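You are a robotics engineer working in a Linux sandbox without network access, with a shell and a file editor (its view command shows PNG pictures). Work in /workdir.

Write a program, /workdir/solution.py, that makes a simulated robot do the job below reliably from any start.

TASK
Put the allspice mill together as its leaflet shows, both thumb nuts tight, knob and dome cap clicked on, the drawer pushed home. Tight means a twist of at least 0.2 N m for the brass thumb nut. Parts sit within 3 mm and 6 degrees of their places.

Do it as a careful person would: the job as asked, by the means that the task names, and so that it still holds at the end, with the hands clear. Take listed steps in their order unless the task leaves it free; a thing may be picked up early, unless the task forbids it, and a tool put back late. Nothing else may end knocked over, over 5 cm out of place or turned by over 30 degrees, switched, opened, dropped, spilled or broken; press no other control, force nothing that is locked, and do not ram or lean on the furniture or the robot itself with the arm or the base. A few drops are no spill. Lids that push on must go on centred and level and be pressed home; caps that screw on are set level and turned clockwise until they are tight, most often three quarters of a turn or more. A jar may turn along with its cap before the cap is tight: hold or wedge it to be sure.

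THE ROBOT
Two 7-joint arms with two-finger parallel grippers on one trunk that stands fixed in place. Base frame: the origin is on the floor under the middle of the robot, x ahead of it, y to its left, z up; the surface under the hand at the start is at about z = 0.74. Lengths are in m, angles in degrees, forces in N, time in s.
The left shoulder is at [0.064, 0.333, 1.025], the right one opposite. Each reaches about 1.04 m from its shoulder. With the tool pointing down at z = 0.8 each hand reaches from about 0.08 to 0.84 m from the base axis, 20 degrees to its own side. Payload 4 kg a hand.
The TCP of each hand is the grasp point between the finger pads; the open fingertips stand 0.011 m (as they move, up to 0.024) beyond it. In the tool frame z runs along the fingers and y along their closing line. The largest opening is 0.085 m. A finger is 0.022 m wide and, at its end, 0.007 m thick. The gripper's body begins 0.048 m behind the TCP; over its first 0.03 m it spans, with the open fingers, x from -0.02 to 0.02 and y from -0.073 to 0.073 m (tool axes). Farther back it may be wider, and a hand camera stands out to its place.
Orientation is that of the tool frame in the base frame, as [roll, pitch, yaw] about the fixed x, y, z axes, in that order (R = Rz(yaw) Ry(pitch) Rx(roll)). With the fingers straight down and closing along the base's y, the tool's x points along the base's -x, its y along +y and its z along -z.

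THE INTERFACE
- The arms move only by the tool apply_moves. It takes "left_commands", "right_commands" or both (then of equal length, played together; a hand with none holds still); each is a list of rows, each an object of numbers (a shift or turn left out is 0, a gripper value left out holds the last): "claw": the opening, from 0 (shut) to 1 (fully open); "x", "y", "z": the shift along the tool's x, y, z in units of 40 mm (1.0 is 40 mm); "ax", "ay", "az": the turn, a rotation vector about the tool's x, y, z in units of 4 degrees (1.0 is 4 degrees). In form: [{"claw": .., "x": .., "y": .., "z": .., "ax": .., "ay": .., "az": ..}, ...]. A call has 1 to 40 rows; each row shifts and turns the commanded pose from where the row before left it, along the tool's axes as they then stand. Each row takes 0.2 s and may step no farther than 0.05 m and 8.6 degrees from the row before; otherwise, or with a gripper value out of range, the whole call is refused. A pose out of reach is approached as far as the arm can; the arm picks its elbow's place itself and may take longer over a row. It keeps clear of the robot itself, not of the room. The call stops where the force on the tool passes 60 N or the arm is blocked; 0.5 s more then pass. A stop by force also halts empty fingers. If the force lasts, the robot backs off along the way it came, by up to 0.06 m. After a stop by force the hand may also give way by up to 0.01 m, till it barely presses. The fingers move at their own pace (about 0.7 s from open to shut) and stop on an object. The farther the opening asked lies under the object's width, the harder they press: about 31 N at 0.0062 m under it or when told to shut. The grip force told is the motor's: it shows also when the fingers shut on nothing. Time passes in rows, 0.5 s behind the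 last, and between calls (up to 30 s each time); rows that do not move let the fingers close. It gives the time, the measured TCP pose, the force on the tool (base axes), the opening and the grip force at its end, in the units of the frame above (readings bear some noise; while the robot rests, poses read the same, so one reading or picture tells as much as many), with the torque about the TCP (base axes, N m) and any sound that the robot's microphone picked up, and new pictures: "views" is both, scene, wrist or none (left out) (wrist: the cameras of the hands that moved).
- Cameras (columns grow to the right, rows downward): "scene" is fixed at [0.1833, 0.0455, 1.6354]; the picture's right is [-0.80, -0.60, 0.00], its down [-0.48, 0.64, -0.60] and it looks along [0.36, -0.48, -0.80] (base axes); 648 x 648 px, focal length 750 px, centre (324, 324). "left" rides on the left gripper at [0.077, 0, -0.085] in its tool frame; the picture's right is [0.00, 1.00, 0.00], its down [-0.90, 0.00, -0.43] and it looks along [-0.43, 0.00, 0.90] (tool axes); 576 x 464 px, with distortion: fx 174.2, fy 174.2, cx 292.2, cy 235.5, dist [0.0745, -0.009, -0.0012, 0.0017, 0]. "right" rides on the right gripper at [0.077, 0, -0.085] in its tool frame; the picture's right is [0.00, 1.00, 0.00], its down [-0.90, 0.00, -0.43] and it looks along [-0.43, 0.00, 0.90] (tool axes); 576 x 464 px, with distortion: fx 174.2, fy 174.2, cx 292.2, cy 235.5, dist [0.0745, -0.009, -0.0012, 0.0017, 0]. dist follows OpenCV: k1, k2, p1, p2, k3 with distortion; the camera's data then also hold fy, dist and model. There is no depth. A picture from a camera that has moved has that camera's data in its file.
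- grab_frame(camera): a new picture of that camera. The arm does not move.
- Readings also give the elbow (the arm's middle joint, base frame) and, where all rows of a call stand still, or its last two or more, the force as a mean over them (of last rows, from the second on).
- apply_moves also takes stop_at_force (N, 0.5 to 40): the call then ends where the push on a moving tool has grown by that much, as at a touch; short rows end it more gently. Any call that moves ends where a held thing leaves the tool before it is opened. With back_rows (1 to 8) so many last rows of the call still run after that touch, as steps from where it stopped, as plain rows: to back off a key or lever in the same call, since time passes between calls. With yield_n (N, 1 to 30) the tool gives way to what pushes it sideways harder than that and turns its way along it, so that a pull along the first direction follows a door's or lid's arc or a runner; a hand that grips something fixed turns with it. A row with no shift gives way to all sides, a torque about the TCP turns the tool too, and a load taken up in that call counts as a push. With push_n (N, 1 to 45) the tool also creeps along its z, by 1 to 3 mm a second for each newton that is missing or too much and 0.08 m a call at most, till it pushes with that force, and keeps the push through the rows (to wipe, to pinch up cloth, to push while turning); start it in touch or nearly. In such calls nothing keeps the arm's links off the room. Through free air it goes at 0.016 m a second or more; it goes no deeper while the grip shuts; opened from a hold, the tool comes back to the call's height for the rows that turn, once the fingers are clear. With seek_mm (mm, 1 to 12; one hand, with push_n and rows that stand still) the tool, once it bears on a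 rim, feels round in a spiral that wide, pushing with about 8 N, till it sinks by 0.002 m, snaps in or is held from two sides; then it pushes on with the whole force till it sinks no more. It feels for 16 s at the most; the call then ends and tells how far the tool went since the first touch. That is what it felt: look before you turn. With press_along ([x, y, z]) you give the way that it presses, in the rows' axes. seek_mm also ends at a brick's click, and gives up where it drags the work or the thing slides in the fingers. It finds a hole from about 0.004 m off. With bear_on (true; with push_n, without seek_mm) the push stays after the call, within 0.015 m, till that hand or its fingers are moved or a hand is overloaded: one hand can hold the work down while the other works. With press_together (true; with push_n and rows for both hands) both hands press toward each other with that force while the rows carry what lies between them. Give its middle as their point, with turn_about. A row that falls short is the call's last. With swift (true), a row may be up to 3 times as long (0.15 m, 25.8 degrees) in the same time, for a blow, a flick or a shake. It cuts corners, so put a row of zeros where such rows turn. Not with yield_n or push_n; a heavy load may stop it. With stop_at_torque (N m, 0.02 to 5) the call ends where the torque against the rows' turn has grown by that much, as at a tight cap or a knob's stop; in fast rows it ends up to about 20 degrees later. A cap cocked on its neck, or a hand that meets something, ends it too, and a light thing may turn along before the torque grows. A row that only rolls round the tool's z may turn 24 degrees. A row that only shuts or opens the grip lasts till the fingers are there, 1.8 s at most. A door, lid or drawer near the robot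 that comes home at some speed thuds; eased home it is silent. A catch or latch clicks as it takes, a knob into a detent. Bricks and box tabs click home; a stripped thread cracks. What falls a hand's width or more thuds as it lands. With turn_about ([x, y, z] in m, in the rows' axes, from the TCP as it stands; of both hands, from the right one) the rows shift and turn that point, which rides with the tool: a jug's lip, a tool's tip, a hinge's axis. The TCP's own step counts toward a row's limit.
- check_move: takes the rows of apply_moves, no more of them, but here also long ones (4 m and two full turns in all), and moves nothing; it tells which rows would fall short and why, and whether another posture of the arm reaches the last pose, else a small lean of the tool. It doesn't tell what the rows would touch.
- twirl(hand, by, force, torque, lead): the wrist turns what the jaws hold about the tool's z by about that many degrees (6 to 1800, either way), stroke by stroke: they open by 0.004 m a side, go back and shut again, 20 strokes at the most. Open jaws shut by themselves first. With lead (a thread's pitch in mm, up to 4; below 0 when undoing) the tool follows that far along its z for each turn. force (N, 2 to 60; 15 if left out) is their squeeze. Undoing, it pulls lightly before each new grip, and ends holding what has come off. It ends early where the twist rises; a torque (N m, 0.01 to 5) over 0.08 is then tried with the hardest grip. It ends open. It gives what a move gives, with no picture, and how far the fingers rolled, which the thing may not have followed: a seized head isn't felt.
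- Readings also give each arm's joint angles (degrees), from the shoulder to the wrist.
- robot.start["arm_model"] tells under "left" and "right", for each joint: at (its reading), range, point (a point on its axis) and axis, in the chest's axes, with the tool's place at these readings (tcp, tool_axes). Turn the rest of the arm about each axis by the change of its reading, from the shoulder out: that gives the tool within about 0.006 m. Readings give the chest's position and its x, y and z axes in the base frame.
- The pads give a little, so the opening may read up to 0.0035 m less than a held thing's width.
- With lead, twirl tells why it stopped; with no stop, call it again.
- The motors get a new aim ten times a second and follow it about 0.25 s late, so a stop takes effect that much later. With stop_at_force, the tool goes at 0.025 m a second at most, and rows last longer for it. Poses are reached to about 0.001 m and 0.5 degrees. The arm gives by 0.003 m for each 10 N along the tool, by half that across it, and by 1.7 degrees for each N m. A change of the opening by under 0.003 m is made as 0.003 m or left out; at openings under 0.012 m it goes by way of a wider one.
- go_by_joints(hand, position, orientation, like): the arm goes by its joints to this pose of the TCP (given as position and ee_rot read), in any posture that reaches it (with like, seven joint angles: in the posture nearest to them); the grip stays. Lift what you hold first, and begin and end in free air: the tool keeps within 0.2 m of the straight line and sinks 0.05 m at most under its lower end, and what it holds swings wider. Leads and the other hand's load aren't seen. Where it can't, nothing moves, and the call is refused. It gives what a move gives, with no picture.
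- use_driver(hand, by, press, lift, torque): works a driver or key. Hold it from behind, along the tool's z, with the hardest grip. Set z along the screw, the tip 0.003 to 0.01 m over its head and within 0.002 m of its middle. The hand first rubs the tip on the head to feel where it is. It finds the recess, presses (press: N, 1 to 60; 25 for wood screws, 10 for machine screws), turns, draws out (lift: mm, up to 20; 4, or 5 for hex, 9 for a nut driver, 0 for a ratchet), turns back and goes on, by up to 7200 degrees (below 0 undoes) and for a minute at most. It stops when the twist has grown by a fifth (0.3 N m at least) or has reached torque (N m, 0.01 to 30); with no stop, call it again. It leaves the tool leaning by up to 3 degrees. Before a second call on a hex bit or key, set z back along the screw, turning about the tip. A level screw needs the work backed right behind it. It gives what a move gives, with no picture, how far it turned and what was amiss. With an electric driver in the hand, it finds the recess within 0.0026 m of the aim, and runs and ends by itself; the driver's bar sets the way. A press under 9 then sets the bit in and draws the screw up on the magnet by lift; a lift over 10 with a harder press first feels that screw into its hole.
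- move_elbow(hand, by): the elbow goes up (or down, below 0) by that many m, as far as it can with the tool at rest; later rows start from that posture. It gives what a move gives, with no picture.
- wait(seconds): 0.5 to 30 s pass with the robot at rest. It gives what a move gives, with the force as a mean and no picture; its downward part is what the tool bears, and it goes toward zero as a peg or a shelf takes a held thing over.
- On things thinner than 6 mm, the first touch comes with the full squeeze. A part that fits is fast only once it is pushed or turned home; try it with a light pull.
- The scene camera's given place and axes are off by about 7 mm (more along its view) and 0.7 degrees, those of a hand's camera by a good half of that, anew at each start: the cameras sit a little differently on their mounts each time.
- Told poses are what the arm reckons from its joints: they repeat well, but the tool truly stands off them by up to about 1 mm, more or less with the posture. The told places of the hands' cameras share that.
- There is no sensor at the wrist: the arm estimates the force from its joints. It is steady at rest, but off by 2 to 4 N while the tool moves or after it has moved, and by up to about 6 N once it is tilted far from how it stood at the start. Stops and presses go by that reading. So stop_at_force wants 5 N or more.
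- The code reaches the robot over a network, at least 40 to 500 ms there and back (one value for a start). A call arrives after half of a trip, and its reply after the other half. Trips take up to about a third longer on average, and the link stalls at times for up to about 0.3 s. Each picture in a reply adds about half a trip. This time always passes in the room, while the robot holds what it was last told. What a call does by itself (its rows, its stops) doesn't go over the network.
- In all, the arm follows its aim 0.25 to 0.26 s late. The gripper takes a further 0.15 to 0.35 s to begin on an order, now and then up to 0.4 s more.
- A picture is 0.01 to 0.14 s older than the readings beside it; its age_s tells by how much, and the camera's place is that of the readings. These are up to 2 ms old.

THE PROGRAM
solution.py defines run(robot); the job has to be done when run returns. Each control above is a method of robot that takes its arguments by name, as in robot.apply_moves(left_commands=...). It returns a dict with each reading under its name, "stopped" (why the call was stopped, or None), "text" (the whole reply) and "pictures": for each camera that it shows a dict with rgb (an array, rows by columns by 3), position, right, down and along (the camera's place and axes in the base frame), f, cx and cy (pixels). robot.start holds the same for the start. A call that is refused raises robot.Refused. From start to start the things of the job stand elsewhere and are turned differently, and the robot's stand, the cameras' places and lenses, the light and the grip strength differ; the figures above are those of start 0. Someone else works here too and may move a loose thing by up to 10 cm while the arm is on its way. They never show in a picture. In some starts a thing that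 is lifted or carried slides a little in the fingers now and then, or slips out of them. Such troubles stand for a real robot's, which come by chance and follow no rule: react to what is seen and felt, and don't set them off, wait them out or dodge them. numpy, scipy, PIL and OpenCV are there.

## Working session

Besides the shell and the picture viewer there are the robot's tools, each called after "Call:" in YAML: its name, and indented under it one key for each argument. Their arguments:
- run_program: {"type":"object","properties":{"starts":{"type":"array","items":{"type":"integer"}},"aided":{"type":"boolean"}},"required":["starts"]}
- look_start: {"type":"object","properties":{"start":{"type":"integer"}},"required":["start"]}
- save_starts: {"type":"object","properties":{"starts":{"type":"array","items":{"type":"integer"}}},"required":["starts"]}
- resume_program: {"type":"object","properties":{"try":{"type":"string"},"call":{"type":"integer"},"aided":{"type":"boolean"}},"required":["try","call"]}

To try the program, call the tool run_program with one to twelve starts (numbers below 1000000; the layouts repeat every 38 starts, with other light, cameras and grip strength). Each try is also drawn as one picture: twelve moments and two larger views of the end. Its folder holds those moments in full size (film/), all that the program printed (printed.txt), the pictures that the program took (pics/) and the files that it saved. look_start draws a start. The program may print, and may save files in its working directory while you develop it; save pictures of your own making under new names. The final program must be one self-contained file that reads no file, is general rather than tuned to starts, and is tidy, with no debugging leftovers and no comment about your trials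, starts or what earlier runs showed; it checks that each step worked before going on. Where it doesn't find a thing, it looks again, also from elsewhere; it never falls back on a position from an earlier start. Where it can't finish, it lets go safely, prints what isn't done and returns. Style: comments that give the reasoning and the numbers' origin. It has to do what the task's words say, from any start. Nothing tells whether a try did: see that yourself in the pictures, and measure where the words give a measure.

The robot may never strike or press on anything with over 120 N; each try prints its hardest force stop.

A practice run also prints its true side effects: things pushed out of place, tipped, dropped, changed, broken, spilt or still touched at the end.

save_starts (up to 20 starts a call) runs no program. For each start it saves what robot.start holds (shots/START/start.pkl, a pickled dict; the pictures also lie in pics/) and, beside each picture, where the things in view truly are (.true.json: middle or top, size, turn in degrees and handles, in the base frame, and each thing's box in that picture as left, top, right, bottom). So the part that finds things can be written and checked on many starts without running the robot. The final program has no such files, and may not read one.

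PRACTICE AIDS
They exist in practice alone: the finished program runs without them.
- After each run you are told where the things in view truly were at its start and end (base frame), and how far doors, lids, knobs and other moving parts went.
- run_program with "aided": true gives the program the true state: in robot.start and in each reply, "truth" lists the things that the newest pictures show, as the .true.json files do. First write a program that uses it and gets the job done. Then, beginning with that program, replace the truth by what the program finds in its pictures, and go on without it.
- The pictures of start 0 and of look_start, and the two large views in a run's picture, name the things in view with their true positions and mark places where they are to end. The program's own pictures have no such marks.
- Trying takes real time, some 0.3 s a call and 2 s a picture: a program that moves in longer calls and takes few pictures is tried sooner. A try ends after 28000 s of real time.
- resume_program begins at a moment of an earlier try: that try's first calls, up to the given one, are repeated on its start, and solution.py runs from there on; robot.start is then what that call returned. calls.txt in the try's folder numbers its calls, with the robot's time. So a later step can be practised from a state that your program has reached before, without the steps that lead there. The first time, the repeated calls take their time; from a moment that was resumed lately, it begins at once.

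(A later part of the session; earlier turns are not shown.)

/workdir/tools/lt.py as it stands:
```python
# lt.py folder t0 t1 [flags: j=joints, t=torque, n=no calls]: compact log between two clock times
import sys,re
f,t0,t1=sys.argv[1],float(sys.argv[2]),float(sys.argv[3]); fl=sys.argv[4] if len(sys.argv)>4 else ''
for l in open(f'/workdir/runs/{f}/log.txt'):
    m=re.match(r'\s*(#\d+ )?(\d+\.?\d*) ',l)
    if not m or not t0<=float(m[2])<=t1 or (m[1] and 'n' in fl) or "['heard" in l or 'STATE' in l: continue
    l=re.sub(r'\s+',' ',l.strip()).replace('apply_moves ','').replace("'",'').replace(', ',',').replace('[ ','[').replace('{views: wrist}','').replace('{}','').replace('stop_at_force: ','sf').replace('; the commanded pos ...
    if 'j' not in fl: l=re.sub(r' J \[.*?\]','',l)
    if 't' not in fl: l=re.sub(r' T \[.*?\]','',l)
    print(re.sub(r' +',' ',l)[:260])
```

```bash
cd /workdir && grep -A60 Traceback runs/037_start19/log.txt | grep -v '^\s*[~^]*$' | cut -c1-170 | tail -16; python3 tools/lt.py 037_start5 770 830 | cut -c1-200; echo; grep -n heard runs/037_start5/log.txt | cut -c1-150 | tail; grep -n heard runs/037_start16/log.txt | cut -c1-150 | tail -5;  grep -n heard runs/037_start28/log.txt | cut -c1-150 | tail -5
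```

```text
  File "solution.py", line 1611, in grip_fallen
    self.grasp(part, inv(part.T) @ tool, width)
  File "solution.py", line 2474, in grasping
    grasp(s,part,G,width); armed.clear()
  File "solution.py", line 1548, in grasp
    part.lost = part.rest > 0 and not self.examine(part, part.T)
  File "solution.py", line 2279, in <lambda>
    orig=getattr(cls,name); setattr(cls,name,lambda s,*a,**k:f(orig,s,*a,**k))
  File "solution.py", line 2348, in _
    r=o(j,part,T); keep('examine',j,list(_VIEWS),name=part.name,guess=T,found=list(_LAST),own=[p is part for p in j.parts]); P('examine',part.name,r,'rest',part.rest,true
  File "solution.py", line 1436, in examine
    merit, T = max((merit, T), find(found, min(reach, 24)), key=lambda f: f[0])
  File "solution.py", line 1427, in find
    level = locate(views, part.name, middle, floors, reach, known)
  File "solution.py", line 2343, in locate
    t=_time.process_time(); m,T=_locate(views,name,place,floors,reach,known,leaning); _LAST[:]=m,T
#304 772.1 n=12 -> [694.1 -418.4 966.2] [-180.0,0.1,-120.5] F [-0.01,0.55,0.59] w 0.0248 39.7
772 hold knob 1 kept [0.2 -0.1 0.3] slid [0.5 -0.5 0.6] gain -0.01 w 24.8 yaw 60 tilt 0 TRUE [0.4 -0.2 0.3] tilt 0 (thought 0)
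772 box q 0.75 [0.02 0.2 ] -0.07
772 part crank 3 q 0.64 [0.3 0.4 150. -0. 4.7 0.2] truth [695. -383. 896.] foot 883 yaw -91.0 tilt 5 box yaw -90.7
772 part crank 1 q 0.59 [1.2 0.1 149.9 0.1 4.7 0.6] truth [695. -383. 896.] foot 883 yaw -91.0 tilt 5 box yaw -90.7
#305 773.5 n=1 -> [695.1 -419.8 947.4] [180.0,0.1,-120.6] F [1.1,-0.1,0.2] w 0.0248 39.3
#306 775.0 n=4 {sf6} -> [695.2 -419.7 937.7] [179.9,0.1,-120.5] F [1.0,0.1,1.1] w 0.0248 40.0
#307 776.8 n=6 {sf6} -> [695.7 -419.8 922.3] [-180.0,0.2,-120.5] F [0.3,1.0,4.4] w 0.0248 39.4
777 sink knob True calls 3 off (box frame) [-0. 0.4 1. ] F [0.3 1. 4.4]
#308 778.8 n=7 {sf15} -> [696.2 -420.3 918.3] [-179.7,0.5,-120.5] F [0.4,-0.7,10.3] w 0.0248 39.5
#309 780.8 n=7 {sf22} -> [697.1 -420.5 913. ] [-179.6,0.6,-120.4] F [0.2,0.9,17.5] w 0.0253 40.2 heard: snap
#310 782.0 n=3 {sf15} -> [695.7 -420.5 913.7] [-179.5,0.5,-120.5] F [0.8,-0.5,13.7] w 0.0248 39.2
#311 784.0 n=1 claw=38 -> [696. -420.1 916.1] [-179.4,0.4,-120.5] F [0.55,0.87,0.75] w 0.0375 0.1
#312 785.0 n=2 -> [694.4 -420.2 944.5] [180.0,0.1,-120.6] F [0.2,0.4,-0.2] w 0.0375 0.0
785 grip cap [-0. -0. 28.] [75. 0.] 17.5 room 13.0
#313 788.1 n=11 claw=30 -> [540.9 -313.3 822.7] [179.9,0.0,-105.1] F [0.7,0.3,0.5] w 0.0307 0.1
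788 spot cap True merit 0.87 moved [-0.12 -0.14] 0.0 tool yaw 75 tilt -0
#314 791.0 n=11 {sf6} -> [542.5 -313.1 782.4] [179.9,0.0,-104.5] F [-0.4,1.8,0.3] w 0.0307 0.1
#315 792.6 n=5 {sf6} -> [542.3 -313.2 768.3] [-179.8,0.4,-105.1] F [0.5,1.0,1.6] w 0.0307 0.0
#316 793.8 n=1 claw=8 -> [541.7 -312.5 768.2] [-179.8,0.4,-105.1] F [0.29,0.95,1.37] w 0.0175 39.1
#317 797.6 n=15 -> [695.1 -344.5 968.9] [-179.8,0.1,-105.6] F [1.09,1.06,0.34] w 0.0175 39.6
798 hold cap 1 kept [0.2 -0. -0. ] slid [1.3 -1.5 -1.6] gain 0.00 w 17.5 yaw 74 tilt 0 TRUE [-0.1 0. -0.6] tilt 0 (thought 0)
798 box q 0.75 [-0.04 -0.87] 0.11
798 part crank 1 q 0.77 [-0.3 0.2 150.2 0.3 4.6 2.1] truth [696. -383. 896.] foot 882 yaw -89.0 tilt 7 box yaw -90.6
798 part crank 1 q 0.78 [-0.3 0.2 150.4 0.5 4.6 2.2] truth [696. -383. 896.] foot 882 yaw -89.0 tilt 7 box yaw -90.6
#318 799.2 n=1 claw=32 -> [695.7 -346.1 955.4] [179.9,0.4,-105.9] F [1.2,0.6,-0.6] w 0.0315 0.1
799 DROP cap row 0 from (box frame) [0. 0. 187.]
#319 800.8 n=5 -> [695.7 -346.1 955.5] [179.9,0.4,-105.9] F [1.13,0.61,-0.58] w 0.0315 0.1
#320 802.2 n=1 claw=0 -> [695.7 -346.1 955.5] [179.9,0.4,-105.9] F [1.15,0.62,-0.58] w 0.0 34.8
#321 803.6 n=4 {sf6} -> [695.6 -345.4 946.8] [179.9,0.4,-105.9] F [0.7,1.5,2.7] w 0.0 32.8
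804 TROUBLE the cap slipped out of the fingers
#322 805.7 n=5 claw=85 -> [691.3 -366.9 996.1] [-179.7,0.0,-101.0] F [0.17,1.27,0.72] w 0.0848 0.1 heard: snap
#323 810.0 n=18 claw=85 -> [715.5 -347.2 995.5] [179.9,0.2,-1.1] F [0.8,-0.5,-0.85] w 0.0848 0.0
#324 814.3 n=18 claw=85 -> [691.6 -327.6 997.1] [179.8,-0.2,98.9] F [0.36,0.57,0.24] w 0.0848 0.0
814 part cap 3 q 0.69 [0.2 0.1 164.3 0. 0. 0. ] truth [696. -347. 914.] foot 905 yaw -171.0 tilt 1 box yaw -90.6
814 dropped_in cap True lost False [([0.0,1.0,174.0],1)]
#325 816.5 n=7 claw=55 -> [693.6 -418.6 967.7] [-179.8,0.0,89.4] F [0.9,0.1,0.1] w 0.0548 0.1
816 box q 0.88 [0.24 0.2 ] -0.12
816 part crank 1 q 0.74 [1. -0.3 150.6 -0.1 -0.1 2.7] truth [697. -383. 896.] foot 882 yaw -89.0 tilt 7 box yaw -90.7
#326 819.5 n=11 {sf6} -> [695.1 -418.1 928. ] [-179.8,0.0,89.4] F [0.6,0.1,0.3] w 0.0548 0.1
#327 821.1 n=1 claw=23 -> [694.2 -418.9 927.8] [-179.8,0.0,89.4] F [1.1,0.47,0.03] w 0.0253 16.0
#328 822.3 n=1 claw=48 -> [694.2 -418.9 927.9] [-179.8,0.0,89.4] F [1.12,0.57,-0.05] w 0.048 0.0
#329 823.3 n=2 -> [694.3 -419.3 968. ] [-179.8,0.1,89.4] F [-0.1,0.8,-0.2] w 0.048 0.0
#330 824.7 n=1 claw=55 -> [694.3 -418.6 966.9] [179.8,0.0,89.0] F [0.1,0.9,0.8] w 0.0553 0.1
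825 box q 0.86 [-0.06 0.28] 0.06
825 part crank 1 q 0.68 [1.3 0. 150.9 -0. -0.2 1.2] truth [696. -383. 896.] foot 882 yaw -90.0 tilt 7 box yaw -90.7
825 grip drawer [-0. -6. 41.] [-90. -20.] 51.6 room 13.0
#331 828.1 n=12 claw=65 -> [416.7 -380. 836.7] [179.9,-19.8,107.4] F [0.0,0.06,-0.4] w 0.0653 0.1
828 spot drawer True merit 0.63 moved [0.05 0.2 ] 0.1 tool yaw 287 tilt -20

441:    #309 780.8 apply_moves n=7  {'stop_at_force': 22} -> [ 697.1 -420.5  913. ] [-179.6, 0.6, -120.4] F [0.2, 0.9, 17.5] T [0.21, 0.21, 0.08] w 0.
442:780.8 ['heard: snap']
465:    #322 805.7 apply_moves n=5 claw=85 {'views': 'wrist'} -> [ 691.3 -366.9  996.1] [-179.7, 0.0, -101.0] F [0.17, 1.27, 0.72] T [-0.09, 0.18, -0.
466:805.7 ['heard: snap']
345:668.9 ['heard: thud']
479:    #344 1064.5 apply_moves n=7  {'stop_at_force': 22} -> [ 631.9 -438.8  932.8] [179.3, 0.0, 95.8] F [0.0, -0.2, 15.8] T [-0.14, -0.04, 0.06] w 0
480:1064.5 ['heard: snap']
501:    #355 1095.6 apply_moves n=8 claw=85 {'views': 'wrist'} -> [ 618.9 -385.6  996.7] [-179.9, 0.0, -102.8] F [-0.85, -0.06, -0.07] T [0.17, -0.16,
502:1095.6 ['heard: snap']
514:    #362 1002.9 apply_moves n=7  {'stop_at_force': 22} -> [ 649.1 -423.7  931.4] [-179.5, 0.0, -113.5] F [0.0, -0.3, 19.7] T [0.07, -0.29, 0.05] w
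515:1002.9 ['heard: snap']
538:    #376 1039.7 apply_moves n=7  {'stop_at_force': 15} -> [ 658.1 -349.   945.3] [179.7, 0.1, 96.7] F [-1.4, 0.2, 14.3] T [0.15, -0.05, -0.12] w 0
539:1039.7 ['heard: snap']
```

```bash
cd /workdir && python3 tools/lt.py 037_start24 108 365 | cut -c1-190 | grep -v "^#.* rows\? *[0-9]* *$" | head -120
```

```text
#38 109.4 n=1 claw=0 -> [765.2 -249.2 839.9] [-179.7,-10.1,45.2] F [-0.83,-1.21,0.07] w 0.008 29.0
#39 114.5 n=22 -> [436.3 -236.2 947.9] [-179.9,-10.0,38.5] F [-0.4,-0.9,0.6] w 0.008 28.9
114 hold spindle 1 kept [0. 0. 0.5] slid [-0.8 0.9 0.9] gain 0.03 w 8.0 yaw 219 tilt -10 TRUE [-0.3 0.5 -0.4] tilt 0 (thought 0)
114 box q 0.71 [0.35 0.32] -0.01
#40 115.5 n=1 -> [436.9 -235.8 934.6] [179.8,-9.7,38.6] F [0.8,-2.5,0.2] w 0.008 29.1
#41 116.8 n=3 claw=22 -> [437. -236.9 925.9] [179.8,-9.6,38.5] F [0.2,-1.5,0.2] w 0.022 0.1
117 DROP spindle row 0 from (box frame) [-0. -1. 91.]
#42 118.5 n=5 -> [437.1 -236.9 926.3] [179.8,-9.7,38.5] F [0.21,-1.49,0.19] w 0.022 0.1
#43 119.9 n=1 claw=0 -> [437.2 -236.7 926.7] [179.8,-9.6,38.5] F [-0.23,-1.52,1.64] w 0.0053 27.1
#44 136.9 n=3 {push_n: 9,seek_mm: 3} -> [439.8 -236. 926.4] [179.8,-9.6,38.6] F [-0.42,-0.8,8.41] w 0.0053 26.9 the right tool went since the first touch: [0.0023,0.0008,-0.0001]
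137 sink spindle False calls 5 off (box frame) [2.6 -1.6 34.5] F [-0.9 -0.7 9. ]
#45 137.7 n=1 -> [439.8 -236.1 926.4] [179.8,-9.7,38.6] F [-0.8,-1.2,8.8] w 0.0053 27.6
#46 138.6 n=1 -> [436.1 -237.1 944.2] [179.9,-9.5,38.5] F [-1.0,-1.1,-0.5] w 0.0053 27.0
139 hold spindle 1 kept [0.1 -0. -0.8] slid [3.6 7.8 5.4] gain 0.20 w 5.3 yaw 218 tilt -10 TRUE [-5.6 0.5 33.5] tilt 0 (thought 1) SLID
#47 140.6 n=6 -> [405.4 -237.8 968.2] [-180.0,-9.4,38.4] F [-0.8,-1.9,-0.2] w 0.0053 26.9
141 hold spindle 2 kept [0.1 -0.1 -0.8] slid [4.4 8.2 4.8] gain 0.17 w 5.3 yaw 218 tilt -9 TRUE [-5.3 -0.1 33.5] tilt 0 (thought 1) SLID
#48 142.7 n=6 -> [436.8 -237.2 944.7] [-180.0,-9.5,38.4] F [0.4,-0.8,-0.4] w 0.0053 26.8
143 box q 0.76 [-0.17 -0.41] 0.01
#49 143.6 n=1 -> [433.9 -239.6 942.9] [179.6,-5.7,38.6] F [0.1,-0.8,-0.6] w 0.0053 26.9
#50 145.2 n=4 {sf6} -> [434.5 -238.6 937.3] [179.3,-5.2,38.6] F [-0.7,-0.2,0.2] w 0.0053 27.2 stopped in row 4: the force on the tool changed by as much as was asked; the commanded pose now 
#51 146.6 n=2 {sf6} -> [434.2 -238.7 937.3] [179.3,-5.2,38.6] F [0.6,-0.5,0.6] w 0.0053 26.8 stopped in row 2: the force on the tool changed by as much as was asked; the commanded pose now l
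#52 163.8 n=3 {push_n: 9,seek_mm: 4} -> [435.4 -238.7 937. ] [179.4,-5.6,39.1] F [-0.19,-0.43,7.56] w 0.0053 27.1 the right tool went since the first touch: [0.0008,-0.0004,-0.0002]
164 sink spindle False calls 4 off (box frame) [2.1 -1. 37.1] F [-0.5 -1.2 7.3]
#53 164.6 n=1 -> [436.1 -239. 937.1] [179.3,-5.5,38.8] F [-0.9,-0.4,13.6] w 0.0053 26.5
#54 165.6 n=1 -> [432. -240. 949.5] [179.7,-5.2,38.3] F [0.1,-1.4,-0.6] w 0.0053 26.9
166 hold spindle 1 kept [0.6 0. -0. ] slid [-1.1 18. 11.6] gain 0.07 w 5.3 yaw 218 tilt -5 TRUE [-0.4 0.4 34.5] tilt 2 (thought 5) SLID
#55 167.7 n=7 -> [401.9 -240.5 974.1] [180.0,-5.0,38.2] F [0.9,-1.0,0.5] w 0.0053 26.6
168 hold spindle 2 kept [0.3 -0. -0.6] slid [-2. 19.1 12.2] gain 0.11 w 5.3 yaw 218 tilt -5 TRUE [0.3 0.5 34.2] tilt 2 (thought 5) SLID
#56 170.0 n=7 -> [432.1 -240.6 949.4] [179.6,-5.3,38.3] F [-0.6,-0.3,0.0] w 0.0053 27.2
170 box q 0.71 [-0.02 0.27] -0.00
#57 171.8 n=5 -> [441.5 -232.5 966.6] [179.9,2.1,38.6] F [-0.3,-1.9,-0.8] w 0.0053 27.2
172 hold spindle 1 kept [-0.2 -0. -0.9] slid [2.4 10.9 -2.7] gain 0.08 w 5.3 yaw 219 tilt 2 TRUE [-0.7 0.3 34.3] tilt 5 (thought 12) SLID
#58 173.8 n=6 -> [411.8 -232.3 992.1] [179.9,2.1,38.6] F [1.1,-1.6,-1.1] w 0.0053 27.0
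174 hold spindle 2 kept [-0.3 -0.1 -1. ] slid [4.8 8.2 -2.6] gain 0.09 w 5.3 yaw 219 tilt 2 TRUE [0.3 0.1 34.7] tilt 5 (thought 12) SLID
#59 175.8 n=6 -> [441.7 -232.7 966.1] [179.7,2.0,38.5] F [-0.6,-0.7,0.0] w 0.0053 27.1
176 box q 0.74 [-0.07 0.1 ] -0.08
#60 177.8 n=6 -> [430.4 -240.5 954.7] [179.7,-12.6,38.3] F [0.0,-2.0,0.6] w 0.0053 26.8
178 hold spindle 1 kept [0. -0. -0.8] slid [3.8 8.4 3.2] gain 0.16 w 5.3 yaw 218 tilt -13 TRUE [-0.8 0.2 34.1] tilt 9 (thought 3) SLID
#61 179.8 n=6 -> [400.8 -241. 979.9] [-180.0,-12.5,38.3] F [-0.1,0.1,0.6] w 0.0053 27.2
180 hold spindle 2 kept [-0.1 -0.1 -1. ] slid [5.5 7.3 2.3] gain 0.13 w 5.3 yaw 218 tilt -13 TRUE [0. 0.6 34.5] tilt 9 (thought 2) SLID
#62 181.9 n=6 -> [429.9 -240.3 955.1] [179.6,-12.7,38.4] F [-0.7,0.1,0.0] w 0.0053 26.7
182 box q 0.77 [0.26 -0. ] 0.06
#63 182.8 n=1 -> [432.8 -240.4 941.9] [179.3,-7.8,38.5] F [0.6,-0.8,0.4] w 0.0053 27.1
#64 184.4 n=4 {sf6} -> [432. -240.1 936.8] [179.9,-7.9,38.4] F [-0.1,-0.9,1.0] w 0.0053 27.0 stopped in row 4: the force on the tool changed by as much as was asked; the commanded pose now l
#65 185.9 n=3 {sf6} -> [432. -240.1 936.4] [180.0,-7.9,38.4] F [0.1,-1.3,0.0] w 0.0053 27.0 stopped in row 3: the force on the tool changed by as much as was asked; the commanded pose now li
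#66 203.7 n=3 {push_n: 9,seek_mm: 5} -> [429.7 -236.6 926.7] [179.5,-8.1,38.8] F [0.02,-0.37,7.41] w 0.0055 27.3 the right tool went since the first touch: [-0.0039,0.0028,0.0001]
#67 220.5 n=3 {push_n: 9,seek_mm: 5} -> [432. -231.7 926.6] [179.4,-8.2,38.8] F [0.81,-1.49,7.8] w 0.0055 27.1 the right tool went since the first touch: [0.0023,0.0049,-0.0003]
220 sink spindle False calls 5 off (box frame) [5.7 6.2 28.1] F [0.6 -2.1 8.4]
#68 221.3 n=1 -> [430.5 -231.9 928.1] [179.3,-8.0,38.7] F [1.1,-1.9,-2.4] w 0.0055 27.8
221 TROUBLE the spindle doesnt go into its place
#69 226.4 n=22 -> [760. -252.9 897.3] [-179.7,-7.7,45.0] F [0.7,-1.0,-0.3] w 0.0053 26.9
226 hold spindle 1 kept [0.1 -0. -0.7] slid [-1.4 10. 11.5] gain 0.14 w 5.3 yaw 225 tilt -8 TRUE [-2.9 0.5 34. ] tilt 0 (thought 2) SLID
#70 228.6 n=7 -> [729.5 -252.5 922.5] [-179.7,-7.7,45.0] F [1.3,-1.9,0.8] w 0.0053 27.3
229 hold spindle 2 kept [0.2 -0. -0.8] slid [0.1 14.3 8.3] gain 0.16 w 5.3 yaw 225 tilt -8 TRUE [-3.5 0.4 34.1] tilt 0 (thought 2) SLID
#71 230.8 n=7 -> [759.7 -252.5 896.8] [-180.0,-7.7,45.0] F [-0.7,-1.4,-0.3] w 0.0053 26.9
#72 231.7 n=1 -> [769.6 -245.3 893.2] [179.5,-2.9,45.4] F [-0.1,0.3,19.1] w 0.0053 27.5
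#73 233.0 n=8 {sf6} -> [767.8 -246.5 892.9] [179.5,-2.0,45.3] F [-0.7,-1.0,0.9] w 0.0055 27.2 stopped in row 4: the force on the tool changed by as much as was asked; the commanded pose now 
#74 250.5 n=3 {push_n: 9,seek_mm: 3} -> [771.6 -246.8 892.1] [179.4,-2.4,45.3] F [0.06,-0.2,7.73] w 0.0055 26.7 the right tool went since the first touch: [0.0026,-0.0001,-0.0007]
250 sink spindle False calls 3 off (box frame) [5.5 -2.8 37.6] F [0.1 0.9 8. ]
#75 252.1 n=1 claw=21 -> [771.6 -246.9 892.1] [179.4,-2.4,45.3] F [-0.31,0.45,0.52] w 0.0208 0.1
#76 253.1 n=2 -> [745.8 -249.8 939.8] [179.4,-2.0,45.3] F [-0.7,0.3,0.1] w 0.0208 0.1
253 grip spindle [0. 0. 95.] [-135. -10.] 8 room 13.0
#77 255.6 n=6 claw=21 -> [764.8 -249.2 894.7] [180.0,-10.1,45.0] F [-1.3,-1.6,0.8] w 0.0208 0.2
256 spot spindle False merit -0.24 moved [0. 0.] 0.0 tool yaw 225 tilt -10 truth [806. -207. 757.] foot 726 yaw -42.0 tilt 104
#78 259.2 n=13 claw=85 -> [746.9 -242.1 902.2] [-179.8,-0.1,106.7] F [0.2,-1.1,0.4] w 0.0848 0.0
#79 263.5 n=18 claw=85 -> [748.2 -251.2 904. ] [180.0,-0.1,7.1] F [1.1,-0.8,2.5] w 0.0848 0.1
#80 267.8 n=18 claw=85 -> [749.3 -260.7 903.3] [-179.9,-0.1,-93.3] F [-0.9,0.1,1.0] w 0.0848 0.0
268 locate spindle 3 24 [765. -249.] [740. 756.] merit 0.27 mid [780.3 -227.5 767.6] lean 111 axis 38 yaw 38 cpu 15.1
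268 locate spindle 3 24 [780. -228.] [740. 756.] merit 0.49 mid [806.6 -206.8 755.5] lean 105 axis 41 yaw 70 cpu 14.5
268 examine spindle True rest 1 truth [806. -207. 757.] foot 726 yaw -42.0 tilt 104
268 plan spindle cost 906.0 pick [802. -211. 773.] [-139. 25.] put [426. -226. 846.] [135. -80.] cpu 0.1
268 plan spindle {turning: False} cost 15.4 pick [795. -217. 774.] [-139. -10.] put [599. -320. 776.] [-178. -10.] cpu 0.8
#81 302.9 n=22 claw=21 -> [796. -217.6 832.7] [-180.0,-10.1,41.2] F [-0.9,-0.4,4.8] w 0.0213 0.1
#82 306.0 n=12 {sf6} -> [793.3 -216.7 785.1] [-179.8,-9.7,41.2] F [-1.7,-0.2,1.1] w 0.0213 0.1
#83 307.5 n=4 {sf6} -> [795. -217.4 781.4] [179.8,-10.0,41.3] F [-0.3,-1.0,2.6] w 0.0213 0.5 stopped in row 4: the force on the tool changed by as much as was asked; the commanded pose now l
#84 308.9 n=3 {sf6} -> [795. -217.4 781.4] [179.8,-10.0,41.3] F [0.0,-0.6,2.1] w 0.0213 0.1 stopped in row 3: the force on the tool changed by as much as was asked; the commanded pose now li
#85 309.8 n=1 claw=21 -> [795.1 -217.4 781.4] [179.8,-10.0,41.3] F [0.14,-0.41,1.58] w 0.0213 0.1
#86 310.8 n=2 -> [794.5 -217.4 836.8] [179.8,-10.0,41.3] F [0.3,-1.0,0.9] w 0.0213 0.1
#87 314.4 n=14 claw=85 -> [744.9 -170. 854.2] [-179.9,0.0,109.8] F [0.1,-0.7,-0.5] w 0.0853 0.0
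#88 318.7 n=18 claw=85 -> [751.5 -216.1 869.2] [-179.7,0.0,9.9] F [0.21,0.21,0.31] w 0.0853 0.0
#89 323.1 n=18 claw=85 -> [753.3 -262.3 886. ] [-179.9,-0.1,-90.7] F [-0.12,0.08,0.87] w 0.0853 0.1
323 locate spindle 3 24 [807. -207.] [740. 756.] merit 0.47 mid [806.3 -206.6 755.8] lean 105 axis 41 yaw 73 cpu 15.0
323 examine spindle True rest 1 truth [806. -207. 757.] foot 726 yaw -42.0 tilt 104
323 TROUBLE the spindle wasnt gripped
323 plan spindle cost 744.2 pick [801. -211. 774.] [-139. 20.] put [426. -226. 844.] [135. -85.] cpu 0.2
323 plan spindle {turning: False} cost 14.0 pick [794. -218. 774.] [41. 15.] put [630. -319. 776.] [-178. 15.] cpu 0.9
#90 342.6 n=11 claw=14 -> [794.2 -217. 829.9] [180.0,14.9,-138.5] F [0.0,-0.8,1.4] w 0.0135 0.1
#91 345.4 n=11 {sf6} -> [793.4 -217.6 788.6] [180.0,15.0,-138.5] F [-0.1,-1.3,1.5] w 0.0135 0.0
#92 347.2 n=5 {sf6} -> [794.3 -217.8 782. ] [180.0,14.9,-138.5] F [-0.2,-1.9,2.4] w 0.0135 0.0 stopped in row 5: the force on the tool changed by as much as was asked; the commanded pose now
#93 348.6 n=3 {sf6} -> [794.5 -217.8 782. ] [180.0,14.9,-138.5] F [-0.5,-1.0,2.0] w 0.0135 0.0 stopped in row 3: the force on the tool changed by as much as was asked; the commanded pose now
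#94 349.4 n=1 claw=14 -> [794.5 -217.7 782. ] [180.0,15.0,-138.5] F [-0.28,-0.8,1.53] w 0.0135 0.0
#95 350.4 n=2 -> [794. -217.9 836.8] [-179.9,15.0,-138.5] F [0.1,-0.4,1.5] w 0.0135 0.2
#96 353.3 n=11 claw=85 -> [753.1 -262. 886.3] [-179.9,-0.1,-90.7] F [-0.01,-0.56,0.66] w 0.0853 0.1
#97 357.6 n=18 claw=85 -> [750.9 -216. 869.5] [180.0,0.1,9.7] F [-0.64,-1.47,0.4] w 0.0853 0.1
#98 362.1 n=18 claw=85 -> [744.7 -169.7 855.3] [179.9,-0.1,109.8] F [0.9,-0.5,1.2] w 0.0853 0.0
362 locate spindle 3 24 [806. -207.] [740. 756.] merit 0.48 mid [806.4 -206.7 756.1] lean 105 axis 41 yaw 71 cpu 14.9
362 examine spindle True rest 1 truth [806. -207. 757.] foot 726 yaw -42.0 tilt 104
362 TROUBLE the spindle wasnt gripped
362 plan spindle cost 755.9 pick [801. -211. 774.] [-139. 20.] put [426. -226. 844.] [135. -85.] cpu 0.1
362 plan spindle {turning: False} cost 17.3 pick [795. -217. 775.] [-139. -10.] put [598. -320. 776.] [-178. -10.] cpu 0.8
```

```bash
cd /workdir; wc -l src/*; grep -n -A25 Traceback runs/037_start19/log.txt | head -60; ls runs/037_start19
```

```text
   188 src/a_geometry.py
    45 src/b_parts.py
   164 src/c_camera.py
   139 src/d_fit.py
   107 src/e_search.py
   193 src/f_hand.py
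   241 src/g_recognise.py
   126 src/h_grips.py
   276 src/i_bench.py
   235 src/j_handling.py
   510 src/k_job.py
    15 src/z_run.py
  2239 total
119:Traceback (most recent call last):
120-  File "solution.py", line 2393, in guarded
121-    try: f()
122-         ~^^
123-  File "solution.py", line 2498, in <lambda>
124-    guarded(lambda:slips(j,rng,plan) if MODE=='slips' else full(j))
125-                   ~~~~~^^^^^^^^^^^^
126-  File "solution.py", line 2486, in slips
127-    P('PLAN',plan); full(j)
128-                    ~~~~^^^
129-  File "solution.py", line 2396, in full
130-    j.prepare(); j.assemble(); P('DONE'); print('DONE',j.hand.reply['clock']); j.withdraw()
131-                 ~~~~~~~~~~^^
132-  File "solution.py", line 2210, in assemble
133-    self.attempt(self.do_step, number)
134-    ~~~~~~~~~~~~^^^^^^^^^^^^^^^^^^^^^^
135-  File "solution.py", line 2180, in attempt
136-    return action(*arguments)
137-  File "solution.py", line 2279, in <lambda>
138-    orig=getattr(cls,name); setattr(cls,name,lambda s,*a,**k:f(orig,s,*a,**k))
139-                                                             ~^^^^^^^^^^^^^^^
140-  File "solution.py", line 2306, in _
141-    state(j); return o(j,*a)
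142-                     ~^^^^^^
143-  File "solution.py", line 2198, in do_step
144-    self.place(step)
bench.pkl
calls.txt
film
film.png
first.pkl
log.txt
pics
printed.txt
solution.py
state24.pkl
state34.pkl
state41.pkl
state72.pkl
views.pkl
z000_spot_burr.jpg
z001_hold_burr.jpg
z002_part_burr.jpg
z003_spot_spindle.jpg
z004_exam_spindle.jpg
z005_exam_spindle.jpg
z006_exam_spindle.jpg
z007_exam_spindle.jpg
```

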